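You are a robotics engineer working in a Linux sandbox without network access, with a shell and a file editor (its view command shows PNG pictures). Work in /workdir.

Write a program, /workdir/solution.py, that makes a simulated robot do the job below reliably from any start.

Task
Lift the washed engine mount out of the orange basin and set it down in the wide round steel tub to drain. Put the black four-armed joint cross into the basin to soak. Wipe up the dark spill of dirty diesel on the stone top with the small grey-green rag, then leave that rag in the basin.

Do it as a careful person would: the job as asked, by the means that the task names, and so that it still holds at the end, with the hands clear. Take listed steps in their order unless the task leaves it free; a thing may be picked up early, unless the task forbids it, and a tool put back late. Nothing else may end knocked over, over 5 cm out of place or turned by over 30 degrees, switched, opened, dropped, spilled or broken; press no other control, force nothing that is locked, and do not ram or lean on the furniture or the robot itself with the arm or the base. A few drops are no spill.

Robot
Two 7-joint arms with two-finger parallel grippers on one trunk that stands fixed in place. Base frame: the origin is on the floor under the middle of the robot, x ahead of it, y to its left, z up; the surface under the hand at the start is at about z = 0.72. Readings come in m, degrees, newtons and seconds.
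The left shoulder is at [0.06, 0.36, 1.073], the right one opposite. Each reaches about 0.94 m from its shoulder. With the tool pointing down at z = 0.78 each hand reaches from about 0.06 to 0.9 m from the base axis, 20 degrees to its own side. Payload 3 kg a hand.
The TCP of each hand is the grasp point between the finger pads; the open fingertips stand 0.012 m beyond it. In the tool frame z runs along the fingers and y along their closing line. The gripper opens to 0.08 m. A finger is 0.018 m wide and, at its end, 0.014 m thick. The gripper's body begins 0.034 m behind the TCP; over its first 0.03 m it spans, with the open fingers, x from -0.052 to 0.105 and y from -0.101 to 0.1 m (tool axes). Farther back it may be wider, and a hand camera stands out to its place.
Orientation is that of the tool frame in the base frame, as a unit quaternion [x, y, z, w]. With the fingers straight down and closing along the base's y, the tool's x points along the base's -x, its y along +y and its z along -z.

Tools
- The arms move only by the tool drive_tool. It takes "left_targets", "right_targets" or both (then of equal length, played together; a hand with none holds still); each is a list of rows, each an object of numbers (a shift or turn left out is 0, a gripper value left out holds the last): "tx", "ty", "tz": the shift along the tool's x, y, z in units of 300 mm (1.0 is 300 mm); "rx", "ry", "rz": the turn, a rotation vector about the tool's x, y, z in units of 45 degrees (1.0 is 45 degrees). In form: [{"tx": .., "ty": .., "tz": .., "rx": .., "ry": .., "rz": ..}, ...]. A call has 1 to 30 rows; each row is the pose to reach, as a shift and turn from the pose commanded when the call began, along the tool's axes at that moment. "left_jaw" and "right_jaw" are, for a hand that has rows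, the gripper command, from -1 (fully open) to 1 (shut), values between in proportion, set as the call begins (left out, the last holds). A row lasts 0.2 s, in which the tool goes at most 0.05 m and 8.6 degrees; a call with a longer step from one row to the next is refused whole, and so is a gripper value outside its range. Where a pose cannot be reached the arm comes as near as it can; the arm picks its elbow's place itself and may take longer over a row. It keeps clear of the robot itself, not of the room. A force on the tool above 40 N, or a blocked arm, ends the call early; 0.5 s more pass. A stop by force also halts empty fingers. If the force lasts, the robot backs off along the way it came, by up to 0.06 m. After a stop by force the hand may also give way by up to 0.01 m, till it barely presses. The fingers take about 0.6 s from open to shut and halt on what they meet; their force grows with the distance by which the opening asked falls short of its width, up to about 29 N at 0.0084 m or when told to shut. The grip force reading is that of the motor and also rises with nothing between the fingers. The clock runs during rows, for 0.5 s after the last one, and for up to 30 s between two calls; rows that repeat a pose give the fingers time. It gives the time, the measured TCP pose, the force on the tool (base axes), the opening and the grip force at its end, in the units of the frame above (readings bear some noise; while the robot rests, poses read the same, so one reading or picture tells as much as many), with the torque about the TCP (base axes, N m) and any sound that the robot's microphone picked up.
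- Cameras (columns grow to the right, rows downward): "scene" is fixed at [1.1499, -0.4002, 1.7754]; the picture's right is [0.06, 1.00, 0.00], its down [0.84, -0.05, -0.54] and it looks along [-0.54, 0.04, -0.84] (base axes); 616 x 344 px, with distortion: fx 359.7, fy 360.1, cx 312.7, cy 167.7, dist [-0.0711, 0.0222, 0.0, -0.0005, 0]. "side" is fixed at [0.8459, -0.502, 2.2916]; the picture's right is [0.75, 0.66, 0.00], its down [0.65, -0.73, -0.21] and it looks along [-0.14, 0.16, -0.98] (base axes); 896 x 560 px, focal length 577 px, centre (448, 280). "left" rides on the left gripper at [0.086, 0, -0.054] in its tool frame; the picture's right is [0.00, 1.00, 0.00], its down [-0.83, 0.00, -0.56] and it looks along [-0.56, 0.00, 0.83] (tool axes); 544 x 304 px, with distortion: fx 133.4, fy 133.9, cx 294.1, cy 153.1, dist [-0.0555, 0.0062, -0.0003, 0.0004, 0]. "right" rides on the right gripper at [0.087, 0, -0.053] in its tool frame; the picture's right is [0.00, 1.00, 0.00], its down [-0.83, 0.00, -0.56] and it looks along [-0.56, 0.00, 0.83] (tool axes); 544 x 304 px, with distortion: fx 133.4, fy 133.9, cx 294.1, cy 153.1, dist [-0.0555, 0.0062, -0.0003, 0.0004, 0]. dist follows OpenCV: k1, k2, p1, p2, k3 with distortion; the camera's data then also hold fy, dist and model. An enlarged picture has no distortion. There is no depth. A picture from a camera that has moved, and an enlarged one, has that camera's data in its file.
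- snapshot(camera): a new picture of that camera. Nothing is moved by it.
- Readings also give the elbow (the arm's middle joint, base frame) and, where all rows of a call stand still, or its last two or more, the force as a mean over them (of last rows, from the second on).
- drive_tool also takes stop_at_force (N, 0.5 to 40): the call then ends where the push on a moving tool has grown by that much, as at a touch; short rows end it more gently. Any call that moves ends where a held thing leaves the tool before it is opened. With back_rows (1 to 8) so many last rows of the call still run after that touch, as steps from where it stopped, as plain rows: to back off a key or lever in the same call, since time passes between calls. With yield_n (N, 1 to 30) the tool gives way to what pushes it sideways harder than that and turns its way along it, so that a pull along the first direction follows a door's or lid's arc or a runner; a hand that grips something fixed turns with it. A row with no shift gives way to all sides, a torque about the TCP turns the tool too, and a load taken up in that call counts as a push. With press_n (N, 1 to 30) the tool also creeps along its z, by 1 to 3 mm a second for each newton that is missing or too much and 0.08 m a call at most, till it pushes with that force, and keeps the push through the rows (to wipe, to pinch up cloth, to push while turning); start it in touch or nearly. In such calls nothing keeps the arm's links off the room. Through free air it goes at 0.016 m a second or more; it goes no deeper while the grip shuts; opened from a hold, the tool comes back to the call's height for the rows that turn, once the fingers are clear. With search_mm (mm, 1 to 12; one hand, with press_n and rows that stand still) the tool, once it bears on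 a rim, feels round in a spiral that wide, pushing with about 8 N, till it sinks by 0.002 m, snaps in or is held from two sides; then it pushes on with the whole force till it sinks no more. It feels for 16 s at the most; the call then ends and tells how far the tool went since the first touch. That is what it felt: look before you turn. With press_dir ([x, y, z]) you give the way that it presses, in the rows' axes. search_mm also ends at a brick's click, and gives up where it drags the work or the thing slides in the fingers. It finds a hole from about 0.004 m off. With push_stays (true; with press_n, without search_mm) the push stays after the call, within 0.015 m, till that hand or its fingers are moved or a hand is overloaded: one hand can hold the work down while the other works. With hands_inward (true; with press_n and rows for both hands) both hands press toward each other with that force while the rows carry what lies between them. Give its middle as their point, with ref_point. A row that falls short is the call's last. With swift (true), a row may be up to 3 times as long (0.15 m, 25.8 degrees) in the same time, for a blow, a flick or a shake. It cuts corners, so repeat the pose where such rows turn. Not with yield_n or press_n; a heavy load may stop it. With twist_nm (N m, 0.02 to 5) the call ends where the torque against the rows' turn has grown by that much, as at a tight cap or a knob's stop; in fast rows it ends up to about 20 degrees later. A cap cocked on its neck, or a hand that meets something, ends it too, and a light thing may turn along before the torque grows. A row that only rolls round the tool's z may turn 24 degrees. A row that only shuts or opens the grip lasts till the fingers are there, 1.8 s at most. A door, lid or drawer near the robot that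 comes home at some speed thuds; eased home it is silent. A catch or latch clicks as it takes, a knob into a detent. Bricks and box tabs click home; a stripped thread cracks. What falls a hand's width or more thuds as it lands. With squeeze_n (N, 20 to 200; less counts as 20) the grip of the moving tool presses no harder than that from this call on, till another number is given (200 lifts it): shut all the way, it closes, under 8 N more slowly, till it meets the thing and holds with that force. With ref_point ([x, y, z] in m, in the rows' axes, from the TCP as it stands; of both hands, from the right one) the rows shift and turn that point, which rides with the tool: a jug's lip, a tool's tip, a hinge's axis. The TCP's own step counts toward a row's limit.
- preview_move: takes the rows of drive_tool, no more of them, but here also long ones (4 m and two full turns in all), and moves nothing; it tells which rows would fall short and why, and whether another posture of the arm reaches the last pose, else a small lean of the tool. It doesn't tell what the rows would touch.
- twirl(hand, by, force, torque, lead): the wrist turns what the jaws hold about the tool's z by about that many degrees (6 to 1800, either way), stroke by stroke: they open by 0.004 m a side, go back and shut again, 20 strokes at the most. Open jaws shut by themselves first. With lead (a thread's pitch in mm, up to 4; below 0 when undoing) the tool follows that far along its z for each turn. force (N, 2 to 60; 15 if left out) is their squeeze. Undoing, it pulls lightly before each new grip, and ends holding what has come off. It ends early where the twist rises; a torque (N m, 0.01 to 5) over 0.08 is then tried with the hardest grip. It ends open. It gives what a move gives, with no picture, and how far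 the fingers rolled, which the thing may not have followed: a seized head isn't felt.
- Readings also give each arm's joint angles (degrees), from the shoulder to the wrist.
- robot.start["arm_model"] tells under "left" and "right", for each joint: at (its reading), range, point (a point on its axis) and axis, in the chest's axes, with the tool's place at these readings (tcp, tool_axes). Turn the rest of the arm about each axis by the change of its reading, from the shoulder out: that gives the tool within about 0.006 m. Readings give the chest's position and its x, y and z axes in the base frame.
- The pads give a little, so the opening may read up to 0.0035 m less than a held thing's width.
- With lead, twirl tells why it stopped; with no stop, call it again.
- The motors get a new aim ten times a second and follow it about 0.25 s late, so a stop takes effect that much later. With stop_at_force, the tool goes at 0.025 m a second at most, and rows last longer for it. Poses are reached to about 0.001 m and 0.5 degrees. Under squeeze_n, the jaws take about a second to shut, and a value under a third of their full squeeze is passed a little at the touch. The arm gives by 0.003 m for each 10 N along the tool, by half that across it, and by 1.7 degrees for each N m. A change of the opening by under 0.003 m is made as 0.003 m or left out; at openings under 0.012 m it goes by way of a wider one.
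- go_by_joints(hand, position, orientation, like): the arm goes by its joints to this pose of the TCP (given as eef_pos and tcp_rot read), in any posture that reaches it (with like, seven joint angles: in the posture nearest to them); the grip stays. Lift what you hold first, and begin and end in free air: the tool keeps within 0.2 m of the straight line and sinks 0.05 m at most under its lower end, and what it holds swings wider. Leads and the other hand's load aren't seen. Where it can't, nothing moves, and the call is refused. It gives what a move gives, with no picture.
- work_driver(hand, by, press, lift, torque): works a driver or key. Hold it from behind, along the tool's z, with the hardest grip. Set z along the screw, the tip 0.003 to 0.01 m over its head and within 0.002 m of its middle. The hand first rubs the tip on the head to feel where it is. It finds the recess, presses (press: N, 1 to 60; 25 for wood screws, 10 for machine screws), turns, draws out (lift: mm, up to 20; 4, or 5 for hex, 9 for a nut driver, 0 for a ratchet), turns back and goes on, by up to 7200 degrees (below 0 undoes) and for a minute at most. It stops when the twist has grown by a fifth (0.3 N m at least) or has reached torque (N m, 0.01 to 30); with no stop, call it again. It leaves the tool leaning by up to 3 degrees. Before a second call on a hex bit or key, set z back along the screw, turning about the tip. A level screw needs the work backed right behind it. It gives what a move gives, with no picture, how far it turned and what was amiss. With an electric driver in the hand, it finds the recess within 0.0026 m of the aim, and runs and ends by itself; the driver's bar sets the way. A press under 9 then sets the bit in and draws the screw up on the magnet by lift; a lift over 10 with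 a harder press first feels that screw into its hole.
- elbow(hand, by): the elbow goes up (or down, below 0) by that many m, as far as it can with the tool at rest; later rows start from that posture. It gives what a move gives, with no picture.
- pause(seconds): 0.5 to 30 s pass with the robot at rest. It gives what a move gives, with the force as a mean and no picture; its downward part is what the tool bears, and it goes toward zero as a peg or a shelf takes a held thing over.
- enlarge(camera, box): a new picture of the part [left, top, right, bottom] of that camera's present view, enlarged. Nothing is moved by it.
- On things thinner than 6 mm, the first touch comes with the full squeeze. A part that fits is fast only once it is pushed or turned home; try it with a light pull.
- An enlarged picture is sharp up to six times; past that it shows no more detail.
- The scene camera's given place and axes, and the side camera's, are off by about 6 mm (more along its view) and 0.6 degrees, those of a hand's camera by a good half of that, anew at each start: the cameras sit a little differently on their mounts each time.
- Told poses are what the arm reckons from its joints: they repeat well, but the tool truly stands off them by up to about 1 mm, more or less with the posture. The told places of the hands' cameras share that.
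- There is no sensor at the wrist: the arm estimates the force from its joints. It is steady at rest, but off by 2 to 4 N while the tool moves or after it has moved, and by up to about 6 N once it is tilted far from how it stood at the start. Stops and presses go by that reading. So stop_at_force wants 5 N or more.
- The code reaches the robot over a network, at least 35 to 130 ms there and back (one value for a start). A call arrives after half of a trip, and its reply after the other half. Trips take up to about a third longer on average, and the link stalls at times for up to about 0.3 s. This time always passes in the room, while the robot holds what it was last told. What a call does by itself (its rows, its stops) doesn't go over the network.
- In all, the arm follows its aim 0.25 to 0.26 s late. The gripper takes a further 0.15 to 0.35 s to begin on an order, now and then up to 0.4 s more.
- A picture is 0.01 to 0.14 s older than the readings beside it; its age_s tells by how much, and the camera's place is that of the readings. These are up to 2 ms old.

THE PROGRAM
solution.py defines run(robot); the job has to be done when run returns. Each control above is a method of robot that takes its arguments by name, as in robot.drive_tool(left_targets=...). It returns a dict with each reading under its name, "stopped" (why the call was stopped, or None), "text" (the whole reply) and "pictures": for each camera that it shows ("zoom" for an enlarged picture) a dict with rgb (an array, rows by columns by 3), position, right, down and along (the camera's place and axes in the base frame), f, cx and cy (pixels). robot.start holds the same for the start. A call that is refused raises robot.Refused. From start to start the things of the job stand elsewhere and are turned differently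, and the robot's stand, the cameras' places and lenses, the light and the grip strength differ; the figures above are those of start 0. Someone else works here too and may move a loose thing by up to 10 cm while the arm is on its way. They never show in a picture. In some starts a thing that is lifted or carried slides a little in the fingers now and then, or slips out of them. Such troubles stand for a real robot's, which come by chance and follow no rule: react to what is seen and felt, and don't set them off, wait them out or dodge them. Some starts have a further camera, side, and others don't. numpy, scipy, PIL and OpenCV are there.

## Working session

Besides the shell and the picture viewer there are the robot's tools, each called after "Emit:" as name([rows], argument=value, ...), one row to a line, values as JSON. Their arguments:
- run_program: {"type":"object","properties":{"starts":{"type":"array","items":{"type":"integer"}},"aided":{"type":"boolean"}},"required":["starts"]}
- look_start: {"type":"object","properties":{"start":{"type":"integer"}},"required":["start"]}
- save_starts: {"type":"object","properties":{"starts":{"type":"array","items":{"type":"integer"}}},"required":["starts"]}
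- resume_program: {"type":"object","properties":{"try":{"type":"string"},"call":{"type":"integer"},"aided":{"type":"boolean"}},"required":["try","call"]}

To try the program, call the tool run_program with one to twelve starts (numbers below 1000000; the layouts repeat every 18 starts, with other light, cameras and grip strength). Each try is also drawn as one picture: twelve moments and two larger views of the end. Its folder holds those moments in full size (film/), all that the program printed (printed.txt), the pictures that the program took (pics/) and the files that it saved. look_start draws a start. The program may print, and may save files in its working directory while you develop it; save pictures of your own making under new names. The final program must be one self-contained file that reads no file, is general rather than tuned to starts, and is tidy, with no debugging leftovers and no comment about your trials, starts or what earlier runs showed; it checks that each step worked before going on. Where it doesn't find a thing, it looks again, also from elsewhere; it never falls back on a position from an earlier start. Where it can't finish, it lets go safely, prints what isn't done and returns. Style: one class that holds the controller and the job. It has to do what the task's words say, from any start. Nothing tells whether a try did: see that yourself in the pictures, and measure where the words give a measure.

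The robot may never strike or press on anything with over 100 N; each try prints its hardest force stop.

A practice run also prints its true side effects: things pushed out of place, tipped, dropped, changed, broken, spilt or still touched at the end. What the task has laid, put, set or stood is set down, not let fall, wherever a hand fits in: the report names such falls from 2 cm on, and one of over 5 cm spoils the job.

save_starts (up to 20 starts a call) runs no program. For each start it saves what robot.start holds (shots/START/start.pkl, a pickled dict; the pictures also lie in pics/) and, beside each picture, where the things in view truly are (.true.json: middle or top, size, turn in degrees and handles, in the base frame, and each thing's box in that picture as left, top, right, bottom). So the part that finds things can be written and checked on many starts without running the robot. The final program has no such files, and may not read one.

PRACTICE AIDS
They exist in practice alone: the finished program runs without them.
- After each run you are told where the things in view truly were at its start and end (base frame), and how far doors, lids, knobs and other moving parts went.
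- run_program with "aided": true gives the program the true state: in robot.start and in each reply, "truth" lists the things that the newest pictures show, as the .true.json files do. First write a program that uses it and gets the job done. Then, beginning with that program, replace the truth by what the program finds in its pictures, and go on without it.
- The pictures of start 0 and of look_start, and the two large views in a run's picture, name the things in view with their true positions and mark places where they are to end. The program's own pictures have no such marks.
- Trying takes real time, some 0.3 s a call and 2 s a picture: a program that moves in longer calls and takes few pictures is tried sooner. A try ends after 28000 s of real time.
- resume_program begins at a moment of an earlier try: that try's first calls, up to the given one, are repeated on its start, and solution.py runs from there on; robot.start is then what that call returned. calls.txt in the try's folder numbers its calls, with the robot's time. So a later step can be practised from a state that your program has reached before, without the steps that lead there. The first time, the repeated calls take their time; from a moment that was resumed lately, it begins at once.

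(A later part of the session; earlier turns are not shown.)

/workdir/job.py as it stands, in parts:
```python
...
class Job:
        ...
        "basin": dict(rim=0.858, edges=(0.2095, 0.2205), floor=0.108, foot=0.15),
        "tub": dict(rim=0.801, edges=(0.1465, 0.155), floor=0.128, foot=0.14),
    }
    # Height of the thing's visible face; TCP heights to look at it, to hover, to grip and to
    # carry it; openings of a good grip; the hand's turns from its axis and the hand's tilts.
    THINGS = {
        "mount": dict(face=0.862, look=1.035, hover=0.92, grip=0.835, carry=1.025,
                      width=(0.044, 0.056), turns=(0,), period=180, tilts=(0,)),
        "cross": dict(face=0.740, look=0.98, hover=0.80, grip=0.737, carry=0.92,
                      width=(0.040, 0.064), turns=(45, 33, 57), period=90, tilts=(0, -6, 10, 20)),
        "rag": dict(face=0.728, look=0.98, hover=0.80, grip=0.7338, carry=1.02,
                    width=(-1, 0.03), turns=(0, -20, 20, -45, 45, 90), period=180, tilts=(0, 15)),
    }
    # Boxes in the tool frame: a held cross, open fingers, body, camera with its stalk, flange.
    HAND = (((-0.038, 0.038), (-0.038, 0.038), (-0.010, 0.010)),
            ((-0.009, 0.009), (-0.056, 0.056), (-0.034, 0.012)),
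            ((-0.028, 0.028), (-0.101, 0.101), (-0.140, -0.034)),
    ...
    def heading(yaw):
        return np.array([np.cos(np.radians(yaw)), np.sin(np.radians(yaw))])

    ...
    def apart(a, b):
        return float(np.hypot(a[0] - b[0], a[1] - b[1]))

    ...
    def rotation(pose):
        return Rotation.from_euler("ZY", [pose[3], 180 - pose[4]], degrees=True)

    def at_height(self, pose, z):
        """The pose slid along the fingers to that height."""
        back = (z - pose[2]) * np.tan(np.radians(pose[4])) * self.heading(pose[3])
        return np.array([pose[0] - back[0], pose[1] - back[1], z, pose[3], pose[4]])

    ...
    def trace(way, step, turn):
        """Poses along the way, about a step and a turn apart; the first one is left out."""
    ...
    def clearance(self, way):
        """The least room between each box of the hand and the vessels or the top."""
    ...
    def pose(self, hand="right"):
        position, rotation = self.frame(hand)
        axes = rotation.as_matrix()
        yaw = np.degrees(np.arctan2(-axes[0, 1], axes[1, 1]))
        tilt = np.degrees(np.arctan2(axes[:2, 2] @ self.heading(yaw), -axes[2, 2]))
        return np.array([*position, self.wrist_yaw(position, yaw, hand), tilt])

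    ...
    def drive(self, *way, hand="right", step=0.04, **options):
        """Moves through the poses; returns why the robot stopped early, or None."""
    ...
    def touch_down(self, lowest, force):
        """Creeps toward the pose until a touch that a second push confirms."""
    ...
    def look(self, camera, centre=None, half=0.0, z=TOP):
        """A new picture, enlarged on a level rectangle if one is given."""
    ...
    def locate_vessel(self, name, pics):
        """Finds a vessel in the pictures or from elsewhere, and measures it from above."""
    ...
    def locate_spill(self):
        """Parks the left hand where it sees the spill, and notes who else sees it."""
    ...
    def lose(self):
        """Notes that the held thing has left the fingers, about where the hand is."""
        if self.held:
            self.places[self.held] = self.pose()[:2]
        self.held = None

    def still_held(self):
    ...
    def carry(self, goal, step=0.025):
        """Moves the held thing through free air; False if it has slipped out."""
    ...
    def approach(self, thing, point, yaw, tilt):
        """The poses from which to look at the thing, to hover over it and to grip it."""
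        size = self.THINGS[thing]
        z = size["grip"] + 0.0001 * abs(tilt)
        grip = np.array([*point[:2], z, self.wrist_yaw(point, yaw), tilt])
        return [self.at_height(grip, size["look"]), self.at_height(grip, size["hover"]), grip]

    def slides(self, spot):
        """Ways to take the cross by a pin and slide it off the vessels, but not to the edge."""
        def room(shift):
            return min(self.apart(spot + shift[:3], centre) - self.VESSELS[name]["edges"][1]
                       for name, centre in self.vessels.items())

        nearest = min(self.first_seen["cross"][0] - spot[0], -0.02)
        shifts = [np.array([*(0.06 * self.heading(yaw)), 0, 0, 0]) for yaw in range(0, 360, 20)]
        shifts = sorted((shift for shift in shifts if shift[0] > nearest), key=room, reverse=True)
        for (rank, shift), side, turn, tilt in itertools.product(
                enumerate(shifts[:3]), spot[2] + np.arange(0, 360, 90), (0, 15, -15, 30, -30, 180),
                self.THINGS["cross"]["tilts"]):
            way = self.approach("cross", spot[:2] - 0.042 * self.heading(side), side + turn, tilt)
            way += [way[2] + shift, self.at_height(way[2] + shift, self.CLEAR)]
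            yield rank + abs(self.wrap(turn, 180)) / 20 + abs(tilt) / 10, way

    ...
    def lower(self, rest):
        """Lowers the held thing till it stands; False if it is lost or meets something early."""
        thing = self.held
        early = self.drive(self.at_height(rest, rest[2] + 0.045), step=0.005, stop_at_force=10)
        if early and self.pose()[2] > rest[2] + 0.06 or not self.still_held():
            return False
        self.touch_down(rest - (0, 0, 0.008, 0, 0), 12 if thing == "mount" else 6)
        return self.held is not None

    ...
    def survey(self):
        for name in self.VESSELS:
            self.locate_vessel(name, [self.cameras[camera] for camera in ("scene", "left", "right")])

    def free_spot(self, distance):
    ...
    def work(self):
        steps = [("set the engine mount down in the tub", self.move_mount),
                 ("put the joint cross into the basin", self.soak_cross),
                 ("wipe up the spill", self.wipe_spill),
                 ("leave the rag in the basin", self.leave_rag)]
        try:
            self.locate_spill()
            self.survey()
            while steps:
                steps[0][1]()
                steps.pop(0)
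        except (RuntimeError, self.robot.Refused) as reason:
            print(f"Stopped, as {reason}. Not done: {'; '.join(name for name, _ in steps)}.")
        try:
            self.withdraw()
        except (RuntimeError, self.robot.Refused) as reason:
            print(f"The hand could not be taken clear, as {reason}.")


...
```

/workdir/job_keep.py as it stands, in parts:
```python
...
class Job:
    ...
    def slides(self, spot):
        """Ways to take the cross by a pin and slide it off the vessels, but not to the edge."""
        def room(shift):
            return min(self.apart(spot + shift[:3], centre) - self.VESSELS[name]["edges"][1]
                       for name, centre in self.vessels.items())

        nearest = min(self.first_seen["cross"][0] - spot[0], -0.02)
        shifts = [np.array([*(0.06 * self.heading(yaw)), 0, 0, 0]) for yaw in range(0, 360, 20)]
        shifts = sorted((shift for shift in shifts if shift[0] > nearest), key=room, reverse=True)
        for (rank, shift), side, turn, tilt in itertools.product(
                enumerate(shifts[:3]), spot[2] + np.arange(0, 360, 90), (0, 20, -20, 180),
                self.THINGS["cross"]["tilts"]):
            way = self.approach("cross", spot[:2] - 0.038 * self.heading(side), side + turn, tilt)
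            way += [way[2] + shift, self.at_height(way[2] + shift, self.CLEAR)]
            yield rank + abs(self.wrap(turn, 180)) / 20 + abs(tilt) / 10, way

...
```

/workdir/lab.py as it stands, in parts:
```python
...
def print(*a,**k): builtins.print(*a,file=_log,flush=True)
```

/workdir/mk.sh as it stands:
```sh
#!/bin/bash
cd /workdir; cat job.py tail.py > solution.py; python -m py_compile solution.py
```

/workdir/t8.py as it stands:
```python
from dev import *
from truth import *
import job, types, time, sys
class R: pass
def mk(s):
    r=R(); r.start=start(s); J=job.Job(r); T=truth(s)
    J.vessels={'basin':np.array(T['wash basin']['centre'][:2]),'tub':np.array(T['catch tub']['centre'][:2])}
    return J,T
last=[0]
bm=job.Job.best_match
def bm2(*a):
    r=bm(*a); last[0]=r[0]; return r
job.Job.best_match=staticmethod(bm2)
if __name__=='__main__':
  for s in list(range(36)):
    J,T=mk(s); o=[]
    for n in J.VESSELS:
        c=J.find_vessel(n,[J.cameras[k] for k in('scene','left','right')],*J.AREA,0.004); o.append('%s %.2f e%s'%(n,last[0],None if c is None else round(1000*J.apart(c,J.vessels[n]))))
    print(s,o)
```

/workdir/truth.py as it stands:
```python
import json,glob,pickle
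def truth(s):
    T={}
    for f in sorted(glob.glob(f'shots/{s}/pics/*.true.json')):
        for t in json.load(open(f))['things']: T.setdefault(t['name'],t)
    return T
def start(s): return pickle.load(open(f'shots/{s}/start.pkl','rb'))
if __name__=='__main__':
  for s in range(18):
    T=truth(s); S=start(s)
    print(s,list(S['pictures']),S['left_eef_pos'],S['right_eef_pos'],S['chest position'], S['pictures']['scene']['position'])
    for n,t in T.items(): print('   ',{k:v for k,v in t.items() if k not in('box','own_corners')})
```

```bash
cd /workdir && cp job_keep.py job.py && cat > t15.py <<'EOF'
from t8 import *
import itertools
from multiprocessing import Pool
cases=[(2,0.54,-0.36,1),(2,0.53,-0.37,71),(10,0.39,-0.56,13),(10,0.38,-0.56,38),(10,0.4,-0.52,65),(13,0.58,-0.33,26),(13,0.56,-0.31,17),(14,0.37,-0.39,63),(14,0.43,-0.37,88),(14,0.35,-0.44,31),(14,0.3,-0.43,76),(14,0.39,-0.37,72),(5,0.34,-0.36,62)]
def one(c):
    J,T=mk(c[0]); spot=np.array(c[1:]); out=[]
    def wr(way): return min(np.linalg.norm(p[:3]-J.rotation(p).apply([0,0,0.207])-(0.06,-0.36,1.073)) for p in J.trace(way,0.03,10))
    best=(-1,);best2=(-1,)
    for side,turn,tilt in itertools.product(spot[2]+np.arange(0,360,90),(0,20,-20,180,160,200),(0,-6,10,20,-15,-25,-35)):
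        w=J.approach('cross',spot[:2]-0.038*J.heading(side),side+turn,tilt); r=J.clearance(w)[1:].min()
        if wr(w)>0.255: best=max(best,(round(r,3),turn,tilt))
        best2=max(best2,(round(r,3),turn,tilt,round(wr(w),3)))
    return c,round(J.apart(spot,J.vessels['basin']),3),round(J.apart(spot,J.vessels['tub']),3),best,best2
for l in Pool(4).map(one,cases): print(str(l).replace('np.float64',''))
EOF
python t15.py
```

```text
((2, 0.54, -0.36, 1), 0.285, 0.2, ((0.002), 180, -25), ((0.017), 180, -35, (0.18)))
((2, 0.53, -0.37, 71), 0.279, 0.214, ((0.01), 200, -25), ((0.019), 200, -35, (0.172)))
((10, 0.39, -0.56, 13), 0.205, 0.408, ((-0.008), 180, -35), ((-0.0), -20, 20, (0.251)))
((10, 0.38, -0.56, 38), 0.214, 0.415, ((-0.002), 20, 10), ((0.015), 20, 20, (0.207)))
((10, 0.4, -0.52, 65), 0.22, 0.372, ((0.003), -20, 10), ((0.015), 0, 20, (0.203)))
((13, 0.58, -0.33, 26), 0.283, 0.202, ((-0.004), 200, -15), ((-0.004), 200, -15, (0.453)))
((13, 0.56, -0.31, 17), 0.306, 0.21, ((0.007), 160, -25), ((0.019), 160, -35, (0.208)))
((14, 0.37, -0.39, 63), 0.24, 0.419, ((0.004), 0, 0), ((0.025), 0, 10, (0.222)))
((14, 0.43, -0.37, 88), 0.207, 0.36, ((-0.001), 20, 20), ((-0.001), 20, 20, (0.363)))
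((14, 0.35, -0.44, 31), 0.235, 0.466, ((0.004), 160, -35), ((0.015), 20, 20, (0.174)))
((14, 0.3, -0.43, 76), 0.285, 0.499, ((0.019), 200, -35), ((0.05), 0, 0, (0.212)))
((14, 0.39, -0.37, 72), 0.236, 0.391, ((0.0), -20, 0), ((0.02), -20, 10, (0.249)))
((5, 0.34, -0.36, 62), 0.252, 0.498, ((0.004), 0, -6), ((0.033), 20, 10, (0.187)))
```

```bash
cd /workdir && python - <<'EOF'
s=open('job.py').read()
def rep(a,b,n=1):
    global s
    assert s.count(a)==n,(a,s.count(a)); s=s.replace(a,b)
rep('''                enumerate(shifts[:3]), spot[2] + np.arange(0, 360, 90), (0, 20, -20, 180),
                self.THINGS["cross"]["tilts"]):''','''                enumerate(shifts[:3]), spot[2] + np.arange(0, 360, 90),
                (0, 20, -20, 180, 160, 200), (*self.THINGS["cross"]["tilts"], -25)):''')
rep("grip=0.737, carry=0.92,","grip=0.737, carry=0.96,")
rep('''        thing = self.held
        early = self.drive(self.at_height(rest, rest[2] + 0.045), step=0.005, stop_at_force=10)
        if early and self.pose()[2] > rest[2] + 0.06 or not self.still_held():
            return False
        self.touch_down(rest - (0, 0, 0.008, 0, 0), 12 if thing == "mount" else 6)
''','''        sag, force = (0.05, 12) if self.held == "mount" else (0.09, 6)
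        early = self.drive(self.at_height(rest, rest[2] + 0.045), step=0.005, stop_at_force=10)
        if not self.still_held() or early and self.pose()[2] > rest[2] + sag:
            return False
        if not early:
            self.touch_down(rest - (0, 0, 0.008, 0, 0), force)
''')
open('job.py','w').write(s)
EOF
awk 'length>100{print FILENAME":"NR": "$0}' job.py; python -m pyflakes job.py 2>&1 | head; wc -l job.py
```

```text
job.py:713:             self.locate_vessel(name, [self.cameras[camera] for camera in ("scene", "left", "right")])
job.py:775:         """Holds the rag aside and gives the cells of film that are left, from the spill's middle."""
job.py:782:             pics = [(self.look(camera, seen, 0.11), seen) for camera, seen in self.spill_views.items()]
job.py:814:         if self.held and self.carry(self.at_height(self.picked_at, self.THINGS[self.held]["carry"])):
python3.13: No module named pyflakes
839 job.py
```

```bash
cd /workdir && python - <<'EOF'
s=open('job.py').read()
def rep(a,b,n=1):
    global s
    assert s.count(a)==n,(a,s.count(a)); s=s.replace(a,b)
rep('''        if not early:
            self.touch_down(rest - (0, 0, 0.008, 0, 0), force)
''','''        self.touch_down(rest - (0, 0, 0.008, 0, 0), force)
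''')
rep('''        for name in self.VESSELS:
            self.locate_vessel(name, [self.cameras[camera] for camera in ("scene", "left", "right")])
''','''        self.locate_spill()
        pics = [self.cameras[camera] for camera in ("scene", "left", "right")]
        for name in self.VESSELS:
            self.locate_vessel(name, pics)
''')
rep('''            self.locate_spill()
            self.survey()''','''            self.survey()''')
rep('"""Holds the rag aside and gives the cells of film that are left, from the spill\'s middle."""','"""Holds the rag aside; gives the film that is left, as offsets from the spill\'s middle."""')
rep('''            pics = [(self.look(camera, seen, 0.11), seen) for camera, seen in self.spill_views.items()]
''','''            pics = [(self.look(camera, seen, 0.11), seen)
                    for camera, seen in self.spill_views.items()]
''')
rep('''        if self.held and self.carry(self.at_height(self.picked_at, self.THINGS[self.held]["carry"])):
            self.lower(self.picked_at)
''','''        if self.held:
            if self.carry(self.at_height(self.picked_at, self.THINGS[self.held]["carry"])):
                self.lower(self.picked_at)
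''')
open('job.py','w').write(s)
EOF
awk 'length>100{print FILENAME":"NR": "$0}' job.py; ./mk.sh
```

```text
(no output)
```

Emit:
run_program(starts=[123,124,125,126,127,128,129,130,131,135,139,140])

```text
start 123: the program ran to its end; ended at 270 s after 136 calls; force stops 0; side effects: none; picture: runs/022_start123/film.png
truly, at the start (base frame, m): engine mount middle [0.748, -0.467, 0.793], turned 120.0 degrees; catch tub middle [0.831, -0.08, 0.76], turned -90.0 degrees; universal joint cross middle [0.328, -0.387, 0.733], turned 111.0 degrees; wash basin middle [0.701, -0.47, 0.789], turned -90.0 degrees; small rag middle [0.422, 0.075, 0.729], its own corners [[0.389, 0.035, 0.72], [0.391, 0.035, 0.72], [0.39, 0.034, 0.723], [0.39, 0.038, 0.728]], 23% lying open; stud nut middle [0.741, -0.43, 0.832], turned 120.0 degrees; emery paper middle [0.638, -0.443, 0.734], its own corners [[0.631, -0.472, 0.724], [0.669, -0.44, 0.724], [0.644, -0.413, 0.724], [0.606, -0.446, 0.73]], 84% lying open; stud nut middle [0.777, -0.492, 0.832], turned 120.0 degrees; wash rag middle [0.66, -0.56, 0.733], its own corners [[0.631, -0.588, 0.75], [0.693, -0.59, 0.74], [0.69, -0.531, 0.724], [0.629, -0.529, 0.729]], 97% lying open
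truly, at the end (base frame, m): engine mount middle [0.795, -0.078, 0.793], turned -180.0 degrees; catch tub middle [0.831, -0.08, 0.76], turned -90.0 degrees; universal joint cross middle [0.733, -0.489, 0.737], turned 133.0 degrees; wash basin middle [0.701, -0.47, 0.789], turned -90.0 degrees; small rag middle [0.705, -0.431, 0.745], its own corners [[0.731, -0.482, 0.75], [0.732, -0.48, 0.751], [0.73, -0.481, 0.752], [0.721, -0.481, 0.755]], 18% lying open

start 124: the program ran to its end; ended at 262 s after 132 calls; force stops 0; side effects: none; picture: runs/022_start124/film.png
truly, at the start (base frame, m): engine mount middle [0.742, -0.567, 0.793], turned 120.0 degrees; catch tub middle [0.825, -0.18, 0.76], turned -90.0 degrees; universal joint cross middle [0.358, -0.508, 0.733], turned -34.0 degrees; wash basin middle [0.695, -0.57, 0.789], turned -90.0 degrees; small rag middle [0.422, -0.025, 0.729], its own corners [[0.389, -0.065, 0.72], [0.391, -0.065, 0.72], [0.39, -0.066, 0.723], [0.39, -0.062, 0.728]], 23% lying open; stud nut middle [0.735, -0.53, 0.832], turned 120.0 degrees
truly, at the end (base frame, m): engine mount middle [0.825, -0.162, 0.793], turned -180.0 degrees; catch tub middle [0.825, -0.18, 0.76], turned -90.0 degrees; universal joint cross middle [0.735, -0.584, 0.737], turned -45.0 degrees; wash basin middle [0.695, -0.57, 0.789], turned -90.0 degrees; small rag middle [0.695, -0.522, 0.741], its own corners [[0.716, -0.572, 0.748], [0.718, -0.571, 0.748], [0.717, -0.573, 0.749], [0.713, -0.575, 0.749]], 20% lying open; pebble middle [0.484, 0.621, 0.952], turned 42.0 degrees

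start 125: the program ran to its end; ended at 255 s after 132 calls; force stops 0; side effects: none; picture: runs/022_start125/film.png
truly, at the start (base frame, m): engine mount middle [0.617, -0.645, 0.793], turned 120.0 degrees; catch tub middle [0.708, -0.181, 0.76], turned -5.0 degrees; universal joint cross middle [0.341, -0.334, 0.733], turned 166.0 degrees; wash basin middle [0.57, -0.648, 0.789], turned -90.0 degrees; small rag middle [0.422, -0.025, 0.729], its own corners [[0.389, -0.065, 0.72], [0.391, -0.065, 0.72], [0.39, -0.066, 0.723], [0.39, -0.062, 0.728]], 23% lying open
truly, at the end (base frame, m): engine mount middle [0.71, -0.167, 0.793], turned -180.0 degrees; catch tub middle [0.708, -0.181, 0.76], turned -5.0 degrees; universal joint cross middle [0.608, -0.662, 0.737], turned 135.0 degrees; wash basin middle [0.57, -0.648, 0.789], turned -90.0 degrees; small rag middle [0.569, -0.599, 0.74], its own corners [[0.597, -0.644, 0.748], [0.597, -0.644, 0.749], [0.596, -0.645, 0.75], [0.59, -0.649, 0.75]], 19% lying open; pebble middle [0.484, 0.621, 0.952], turned 42.0 degrees

start 126: the program ran to its end; ended at 264 s after 134 calls; force stops 0; side effects: none; picture: runs/022_start126/film.png
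truly, at the start (base frame, m): engine mount middle [0.738, -0.517, 0.793], turned 120.0 degrees; catch tub middle [0.688, -0.05, 0.76], turned 4.0 degrees; universal joint cross middle [0.352, -0.368, 0.733], turned 163.0 degrees; wash basin middle [0.691, -0.52, 0.789], turned -90.0 degrees; small rag middle [0.472, 0.025, 0.729], its own corners [[0.439, -0.015, 0.72], [0.441, -0.015, 0.72], [0.44, -0.016, 0.723], [0.44, -0.012, 0.728]], 23% lying open; stud nut middle [0.731, -0.48, 0.832], turned 120.0 degrees; emery paper middle [0.628, -0.493, 0.734], its own corners [[0.621, -0.522, 0.724], [0.659, -0.489, 0.724], [0.633, -0.463, 0.724], [0.596, -0.496, 0.73]], 82% lying open; stud nut middle [0.767, -0.542, 0.832], turned 120.0 degrees; wash rag middle [0.65, -0.611, 0.733], its own corners [[0.621, -0.639, 0.75], [0.683, -0.64, 0.74], [0.68, -0.581, 0.724], [0.619, -0.579, 0.729]], 97% lying open
truly, at the end (base frame, m): engine mount middle [0.689, -0.028, 0.793], turned -180.0 degrees; catch tub middle [0.688, -0.05, 0.76], turned 4.0 degrees; universal joint cross middle [0.734, -0.543, 0.737], turned 141.0 degrees; wash basin middle [0.691, -0.52, 0.789], turned -90.0 degrees; small rag middle [0.694, -0.474, 0.736], its own corners [[0.641, -0.499, 0.733], [0.643, -0.499, 0.733], [0.641, -0.498, 0.735], [0.641, -0.492, 0.739]], 21% lying open; pebble middle [0.534, 0.671, 0.952], turned 42.0 degrees

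start 127: the program ran to its end; ended at 257 s after 132 calls; force stops 0; side effects: none; picture: runs/022_start127/film.png
truly, at the start (base frame, m): engine mount middle [0.617, -0.685, 0.793], turned 120.0 degrees; catch tub middle [0.716, -0.238, 0.76], turned 82.0 degrees; universal joint cross middle [0.428, -0.315, 0.733], turned 40.0 degrees; wash basin middle [0.57, -0.688, 0.789], turned -90.0 degrees; small rag middle [0.422, -0.025, 0.729], its own corners [[0.389, -0.065, 0.72], [0.391, -0.065, 0.72], [0.39, -0.066, 0.723], [0.39, -0.062, 0.728]], 23% lying open; mount bracket middle [0.55, 0.079, 0.745], turned -90.0 degrees; stud nut middle [0.61, -0.648, 0.832], turned 120.0 degrees; emery paper middle [0.508, -0.661, 0.734], its own corners [[0.501, -0.69, 0.724], [0.539, -0.657, 0.724], [0.514, -0.631, 0.724], [0.476, -0.664, 0.73]], 84% lying open; stud nut middle [0.646, -0.71, 0.832], turned 120.0 degrees
truly, at the end (base frame, m): engine mount middle [0.716, -0.22, 0.793], turned -180.0 degrees; catch tub middle [0.716, -0.238, 0.76], turned 82.0 degrees; universal joint cross middle [0.61, -0.703, 0.737], turned 0.0 degrees; wash basin middle [0.57, -0.688, 0.789], turned -90.0 degrees; small rag middle [0.571, -0.641, 0.74], its own corners [[0.518, -0.664, 0.735], [0.519, -0.666, 0.735], [0.521, -0.664, 0.737], [0.524, -0.652, 0.743]], 19% lying open; pebble middle [0.484, 0.621, 0.952], turned 42.0 degrees

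start 128: the program ran to its end; ended at 259 s after 132 calls; force stops 0; side effects: none; picture: runs/022_start128/film.png
truly, at the start (base frame, m): engine mount middle [0.667, -0.631, 0.793], turned 120.0 degrees; catch tub middle [0.675, -0.213, 0.76], turned -2.0 degrees; universal joint cross middle [0.451, -0.314, 0.733], turned 0.0 degrees; wash basin middle [0.62, -0.634, 0.789], turned -90.0 degrees; small rag middle [0.472, 0.025, 0.729], its own corners [[0.439, -0.015, 0.72], [0.441, -0.015, 0.72], [0.44, -0.016, 0.723], [0.44, -0.012, 0.728]], 23% lying open; stud nut middle [0.66, -0.594, 0.832], turned 120.0 degrees; stud nut middle [0.696, -0.656, 0.832], turned 120.0 degrees; emery paper middle [0.558, -0.607, 0.734], its own corners [[0.552, -0.637, 0.724], [0.589, -0.603, 0.724], [0.563, -0.578, 0.724], [0.526, -0.611, 0.73]], 82% lying open; wash rag middle [0.579, -0.725, 0.733], its own corners [[0.55, -0.753, 0.75], [0.612, -0.754, 0.74], [0.609, -0.695, 0.724], [0.548, -0.693, 0.729]], 97% lying open
truly, at the end (base frame, m): engine mount middle [0.673, -0.193, 0.793], turned 180.0 degrees; catch tub middle [0.675, -0.213, 0.76], turned -2.0 degrees; universal joint cross middle [0.665, -0.65, 0.737], turned -45.0 degrees; wash basin middle [0.62, -0.634, 0.789], turned -90.0 degrees; small rag middle [0.625, -0.589, 0.739], its own corners [[0.649, -0.635, 0.749], [0.651, -0.633, 0.75], [0.649, -0.636, 0.75], [0.637, -0.642, 0.745]], 19% lying open; pebble middle [0.534, 0.671, 0.952], turned 42.0 degrees

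start 129: the program ran to its end; ended at 271 s after 142 calls; force stops 0; side effects: none; picture: runs/022_start129/film.png
truly, at the start (base frame, m): engine mount middle [0.617, -0.657, 0.793], turned 120.0 degrees; catch tub middle [0.7, -0.27, 0.76], turned -90.0 degrees; universal joint cross middle [0.388, -0.344, 0.733], turned 155.0 degrees; wash basin middle [0.57, -0.66, 0.789], turned -90.0 degrees; small rag middle [0.422, 0.025, 0.729], its own corners [[0.389, -0.015, 0.72], [0.391, -0.015, 0.72], [0.39, -0.016, 0.723], [0.39, -0.012, 0.728]], 23% lying open; mount bracket middle [0.55, 0.106, 0.745], turned -90.0 degrees; stud nut middle [0.61, -0.62, 0.832], turned 120.0 degrees
truly, at the end (base frame, m): engine mount middle [0.694, -0.25, 0.793], turned -180.0 degrees; catch tub middle [0.7, -0.27, 0.76], turned -90.0 degrees; universal joint cross middle [0.615, -0.682, 0.737], turned -128.0 degrees; wash basin middle [0.57, -0.66, 0.789], turned -90.0 degrees; small rag middle [0.577, -0.613, 0.736], its own corners [[0.524, -0.634, 0.732], [0.525, -0.635, 0.731], [0.525, -0.635, 0.732], [0.524, -0.627, 0.737]], 21% lying open; pebble middle [0.484, 0.671, 0.952], turned 42.0 degrees

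start 130: the program ran to its end; ended at 261 s after 132 calls; force stops 0; side effects: none; picture: runs/022_start130/film.png
truly, at the start (base frame, m): engine mount middle [0.717, -0.687, 0.793], turned 120.0 degrees; catch tub middle [0.732, -0.209, 0.76], turned -177.0 degrees; universal joint cross middle [0.396, -0.384, 0.733], turned 104.0 degrees; wash basin middle [0.67, -0.69, 0.789], turned -90.0 degrees; small rag middle [0.522, 0.025, 0.729], its own corners [[0.489, -0.015, 0.72], [0.491, -0.015, 0.72], [0.49, -0.016, 0.723], [0.49, -0.012, 0.728]], 23% lying open
truly, at the end (base frame, m): engine mount middle [0.735, -0.195, 0.793], turned 180.0 degrees; catch tub middle [0.732, -0.209, 0.76], turned -177.0 degrees; universal joint cross middle [0.707, -0.707, 0.737], turned 135.0 degrees; wash basin middle [0.67, -0.69, 0.789], turned -90.0 degrees; small rag middle [0.669, -0.645, 0.742], its own corners [[0.693, -0.693, 0.751], [0.698, -0.688, 0.748], [0.697, -0.688, 0.75], [0.681, -0.697, 0.752]], 19% lying open

start 131: the program ran to its end; ended at 266 s after 156 calls; force stops 0; side effects: none; picture: runs/022_start131/film.png
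truly, at the start (base frame, m): engine mount middle [0.617, -0.46, 0.793], turned 120.0 degrees; catch tub middle [0.704, -0.02, 0.76], turned 90.0 degrees; universal joint cross middle [0.34, -0.273, 0.733], turned -90.0 degrees; wash basin middle [0.57, -0.463, 0.789], turned -90.0 degrees; small rag middle [0.422, 0.025, 0.729], its own corners [[0.389, -0.015, 0.72], [0.391, -0.015, 0.72], [0.39, -0.016, 0.723], [0.39, -0.012, 0.728]], 23% lying open; stud nut middle [0.61, -0.423, 0.832], turned 120.0 degrees; stud nut middle [0.646, -0.485, 0.832], turned 120.0 degrees; emery paper middle [0.508, -0.436, 0.734], its own corners [[0.501, -0.465, 0.724], [0.538, -0.432, 0.724], [0.512, -0.406, 0.724], [0.475, -0.439, 0.73]], 83% lying open; wash rag middle [0.529, -0.554, 0.733], its own corners [[0.5, -0.582, 0.75], [0.561, -0.584, 0.741], [0.559, -0.524, 0.724], [0.497, -0.523, 0.729]], 96% lying open
truly, at the end (base frame, m): engine mount middle [0.704, 0.004, 0.793], turned 180.0 degrees; catch tub middle [0.704, -0.02, 0.76], turned 89.0 degrees; universal joint cross middle [0.61, -0.474, 0.737], turned -51.0 degrees; wash basin middle [0.57, -0.463, 0.789], turned -90.0 degrees; small rag middle [0.578, -0.415, 0.746], its own corners [[0.608, -0.451, 0.749], [0.606, -0.458, 0.75], [0.604, -0.46, 0.752], [0.59, -0.467, 0.757]], 20% lying open; pebble middle [0.484, 0.671, 0.952], turned 42.0 degrees; emery paper middle [0.508, -0.436, 0.734], its own corners [[0.501, -0.465, 0.724], [0.538, -0.432, 0.724], [0.513, -0.406, 0.724], [0.475, -0.439, 0.73]], 83% lying open; mount bracket middle [0.55, 0.303, 0.745], turned -90.0 degrees; wash rag middle [0.529, -0.554, 0.733], its own corners [[0.5, -0.582, 0.75], [0.561, -0.584, 0.741], [0.559, -0.524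, 0.724], [0.497, -0.523, 0.729]], 96% lying open

start 135: the program ran to its end; ended at 260 s after 132 calls; force stops 0; side effects: none; picture: runs/022_start135/film.png
truly, at the start (base frame, m): engine mount middle [0.797, -0.617, 0.793], turned 120.0 degrees; catch tub middle [0.799, -0.189, 0.76], turned 98.0 degrees; universal joint cross middle [0.426, -0.53, 0.733], turned -139.0 degrees; wash basin middle [0.75, -0.62, 0.789], turned -90.0 degrees; small rag middle [0.522, -0.075, 0.729], its own corners [[0.489, -0.115, 0.72], [0.491, -0.115, 0.72], [0.49, -0.116, 0.723], [0.49, -0.112, 0.728]], 23% lying open
truly, at the end (base frame, m): engine mount middle [0.797, -0.171, 0.793], turned 180.0 degrees; catch tub middle [0.799, -0.189, 0.76], turned 98.0 degrees; universal joint cross middle [0.791, -0.636, 0.737], turned -135.0 degrees; wash basin middle [0.75, -0.62, 0.789], turned -90.0 degrees; small rag middle [0.752, -0.576, 0.74], its own corners [[0.777, -0.62, 0.749], [0.779, -0.619, 0.749], [0.775, -0.627, 0.75], [0.768, -0.629, 0.751]], 19% lying open; pebble middle [0.584, 0.571, 0.952], turned 42.0 degrees

start 139: the program ran to its end; ended at 255 s after 132 calls; force stops 0; side effects: none; picture: runs/022_start139/film.png
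truly, at the start (base frame, m): engine mount middle [0.667, -0.607, 0.793], turned 120.0 degrees; catch tub middle [0.75, -0.22, 0.76], turned -90.0 degrees; universal joint cross middle [0.485, -0.267, 0.733], turned -23.0 degrees; wash basin middle [0.62, -0.61, 0.789], turned -90.0 degrees; small rag middle [0.472, 0.025, 0.729], its own corners [[0.439, -0.015, 0.72], [0.441, -0.015, 0.72], [0.44, -0.016, 0.723], [0.44, -0.012, 0.728]], 23% lying open; mount bracket middle [0.6, 0.157, 0.745], turned -90.0 degrees
truly, at the end (base frame, m): engine mount middle [0.751, -0.201, 0.793], turned -179.0 degrees; catch tub middle [0.75, -0.22, 0.76], turned -90.0 degrees; universal joint cross middle [0.664, -0.635, 0.737], turned -38.0 degrees; wash basin middle [0.62, -0.61, 0.789], turned -90.0 degrees; small rag middle [0.623, -0.565, 0.737], its own corners [[0.57, -0.588, 0.734], [0.572, -0.589, 0.733], [0.572, -0.587, 0.736], [0.571, -0.58, 0.74]], 20% lying open; pebble middle [0.534, 0.671, 0.952], turned 42.0 degrees

start 140: the program ran to its end; ended at 260 s after 134 calls; force stops 0; side effects: none; picture: runs/022_start140/film.png
truly, at the start (base frame, m): engine mount middle [0.617, -0.519, 0.793], turned 120.0 degrees; catch tub middle [0.7, -0.132, 0.76], turned -90.0 degrees; universal joint cross middle [0.34, -0.332, 0.733], turned -90.0 degrees; wash basin middle [0.57, -0.522, 0.789], turned -90.0 degrees; small rag middle [0.422, -0.025, 0.729], its own corners [[0.389, -0.065, 0.72], [0.391, -0.065, 0.72], [0.39, -0.066, 0.723], [0.39, -0.062, 0.728]], 23% lying open; stud nut middle [0.61, -0.482, 0.832], turned 120.0 degrees; stud nut middle [0.646, -0.544, 0.832], turned 120.0 degrees; emery paper middle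 [0.507, -0.495, 0.734], its own corners [[0.501, -0.524, 0.724], [0.538, -0.491, 0.724], [0.512, -0.465, 0.724], [0.475, -0.498, 0.73]], 82% lying open; wash rag middle [0.529, -0.613, 0.733], its own corners [[0.5, -0.64, 0.75], [0.561, -0.643, 0.741], [0.559, -0.583, 0.724], [0.497, -0.582, 0.729]], 95% lying open
truly, at the end (base frame, m): engine mount middle [0.703, -0.111, 0.793], turned -180.0 degrees; catch tub middle [0.7, -0.132, 0.76], turned -90.0 degrees; universal joint cross middle [0.61, -0.534, 0.737], turned -45.0 degrees; wash basin middle [0.57, -0.522, 0.789], turned -90.0 degrees; small rag middle [0.571, -0.475, 0.74], its own corners [[0.593, -0.525, 0.751], [0.595, -0.524, 0.752], [0.594, -0.526, 0.752], [0.583, -0.529, 0.748]], 18% lying open; pebble middle [0.484, 0.621, 0.952], turned 42.0 degrees; emery paper middle [0.507, -0.495, 0.734], its own corners [[0.501, -0.524, 0.724], [0.538, -0.491, 0.724], [0.512, -0.465, 0.724], [0.475, -0.498, 0.73]], 82% lying open
```

```bash
cd /workdir; python sm.py 022; for f in runs/022*/log.txt; do awk '/> wipe_spill/{p=1} p&&/find_spill/{printf "%s %s%s ", $4, $(NF-1), $NF} END{print ""}' $f; done
```

```text
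022_start123 locate m1 x1 r2 rub1 [71]nocross | vmin 0.33 | 
022_start124 locate m1 x1 r2 rub1 | vmin 0.27 | 
022_start125 locate m1 x1 r2 rub1 | vmin 0.29 | 
022_start126 locate m1 x1 r2 rub1 [69]nocross | vmin 0.27 | 
022_start127 locate m1 x1 r2 rub1 | vmin 0.30 | 
022_start128 locate m1 x1 r2 rub1 | vmin 0.22 | 
022_start129 locate m1 x2 r2 rub1 [84]nocross* | vmin 0.24 | 
022_start130 locate m1 x1 r2 rub1 | vmin 0.24 | 
022_start131 locate m1 x2 r2 rub1 [69]nocross | vmin 0.33 | 
022_start135 locate m1 x1 r2 rub1 | vmin 0.31 | 
022_start139 locate m1 x1 r2 rub1 | vmin 0.26 | 
022_start140 locate m1 x1 r2 rub1 [69]nocross | vmin 0.26 | 
[0.4,-0.066] ->[0.4,-0.071] 
[0.403,-0.17] ->[0.397,-0.169] 
[0.4,-0.176] ->[0.396,-0.171] 
[0.45,-0.124] ->[0.448,-0.116] 
[0.396,-0.172] ->[0.404,-0.169] 
[0.45,-0.123] ->[0.446,-0.119] 
[0.402,-0.118] ->[0.399,-0.117] 
[0.496,-0.123] ->[0.5,-0.125] 
[0.395,-0.117] ->[0.399,-0.115] 
[0.497,-0.196] ->[0.5,-0.219] 
[0.447,-0.111] ->[0.449,-0.118] 
[0.399,-0.174] ->[0.399,-0.166] 
```

View /workdir/v/s.png

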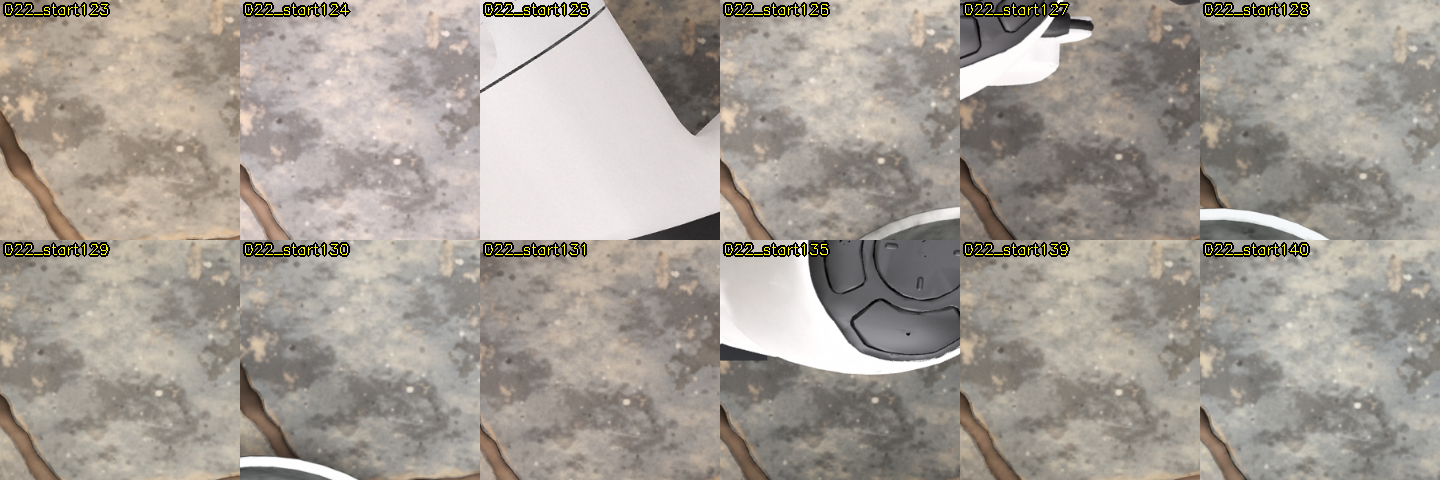

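```bash
cd /workdir && cp job.py job_v022.py; awk '/> soak_cross/{p=1} p{print} /< fetch/&&p{exit}' runs/022_start131/log.txt | grep -v "best_match" | sed 's/the force on the tool changed by as much as was asked; the//' | cut -c1-170 | uniq -c | tail -24
```

```text
      1     drive [0.334,-0.264,0.8,-45.,10.] step=0.030 -> None | t=66.4 p=[0.335,-0.263,0.8,-45.198,10.031] F=[-1.2, 2.4, -0.2] o=0.0801 g=0.0
      1     find_cross <pic right> [0.342,-0.272,0.] 0.030 lenient=True -> [0.313,-0.301,85.]
      1     set_jaws 0.080  -> None | t=68.0 p=[0.335,-0.263,0.8,-45.192,9.882] F=[-0.9, 2.2, -0.3] o=0.0801 g=0.1
      1     > locate cross 
      1       drive [0.315,-0.243,0.96,-45.192,9.882] [0.333,-0.297,0.980,0,0]  -> None | t=70.7 p=[0.332,-0.296,0.98,0.344,-0.229] F=[-0.6, 1.3, -1.8] o=0.0801 g=0.0
      1       find_cross <pic right> [0.313,-0.301,85.] 0.120  -> [0.302,-0.305,5.]
      1     < locate  -> [0.302,-0.305,5.]
      6     reachable  -> False
      1     reachable  -> True
      1     choose  -> [[0.322,-0.322,0.98,-40.,-6.],[0.307,-0.31,0.8,-40.,-6.],[0.302,-0.305,0.738,-40.,-6.]]
      1     drive [0.322,-0.322,0.98,-40.,-6.]  -> None | t=73.6 p=[0.322,-0.322,0.98,-40.282,-5.874] F=[-0.3, 4.5, -0.9] o=0.0801 g=0.0
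      1     find_cross <pic right> [0.302,-0.305,5.] 0.030  -> [0.305,-0.306,5.]
      6     reachable  -> False
      1     reachable  -> True
      1     choose  -> [[0.327,-0.318,0.98,-28.,-6.],[0.311,-0.31,0.8,-28.,-6.],[0.305,-0.306,0.738,-28.,-6.]]
      1     drive [0.327,-0.318,0.98,-28.,-6.]  -> None | t=75.2 p=[0.327,-0.318,0.98,-27.57,-5.894] F=[-0.5, 2.6, -1.1] o=0.0801 g=0.0
      1     drive [0.311,-0.31,0.8,-28.,-6.] step=0.030 -> None | t=77.2 p=[0.31,-0.31,0.801,-28.037,-6.227] F=[-1.0, 1.9, -1.5] o=0.0801 g=0.0
      1     find_cross <pic right> [0.305,-0.306,5.] 0.030 lenient=True -> [0.306,-0.307,5.]
      1     drive [0.305,-0.306,0.743,-28.,-6.] step=0.003 stop_at_force=8 -> None | t=82.0 p=[0.306,-0.307,0.741,-28.043,-5.783] F=[-1.3, 1.8, -1.4] o=0.0801 g=0.1
      1     drive [0.305,-0.306,0.738,-28.,-6.] step=0.002 stop_at_force=6 -> None | t=83.1 p=[0.305,-0.306,0.738,-28.049,-5.811] F=[-1.6, 2.7, -0.1] o=0.0801 g=0.1
      1     set_jaws 0  -> None | t=85.1 p=[0.305,-0.306,0.738,-28.043,-5.783] F=[-1.3, 2.6, 1.0] o=0.0553 g=31.0
      1     drive [0.326,-0.317,0.96,-28.,-6.] step=0.020 -> None | t=88.4 p=[0.326,-0.318,0.96,-28.15,-6.115] F=[-0.5, 2.7, -4.6] o=0.0553 g=30.8
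      1     still_held   -> True
      1   < fetch  -> [0.305,-0.306,5.]
```

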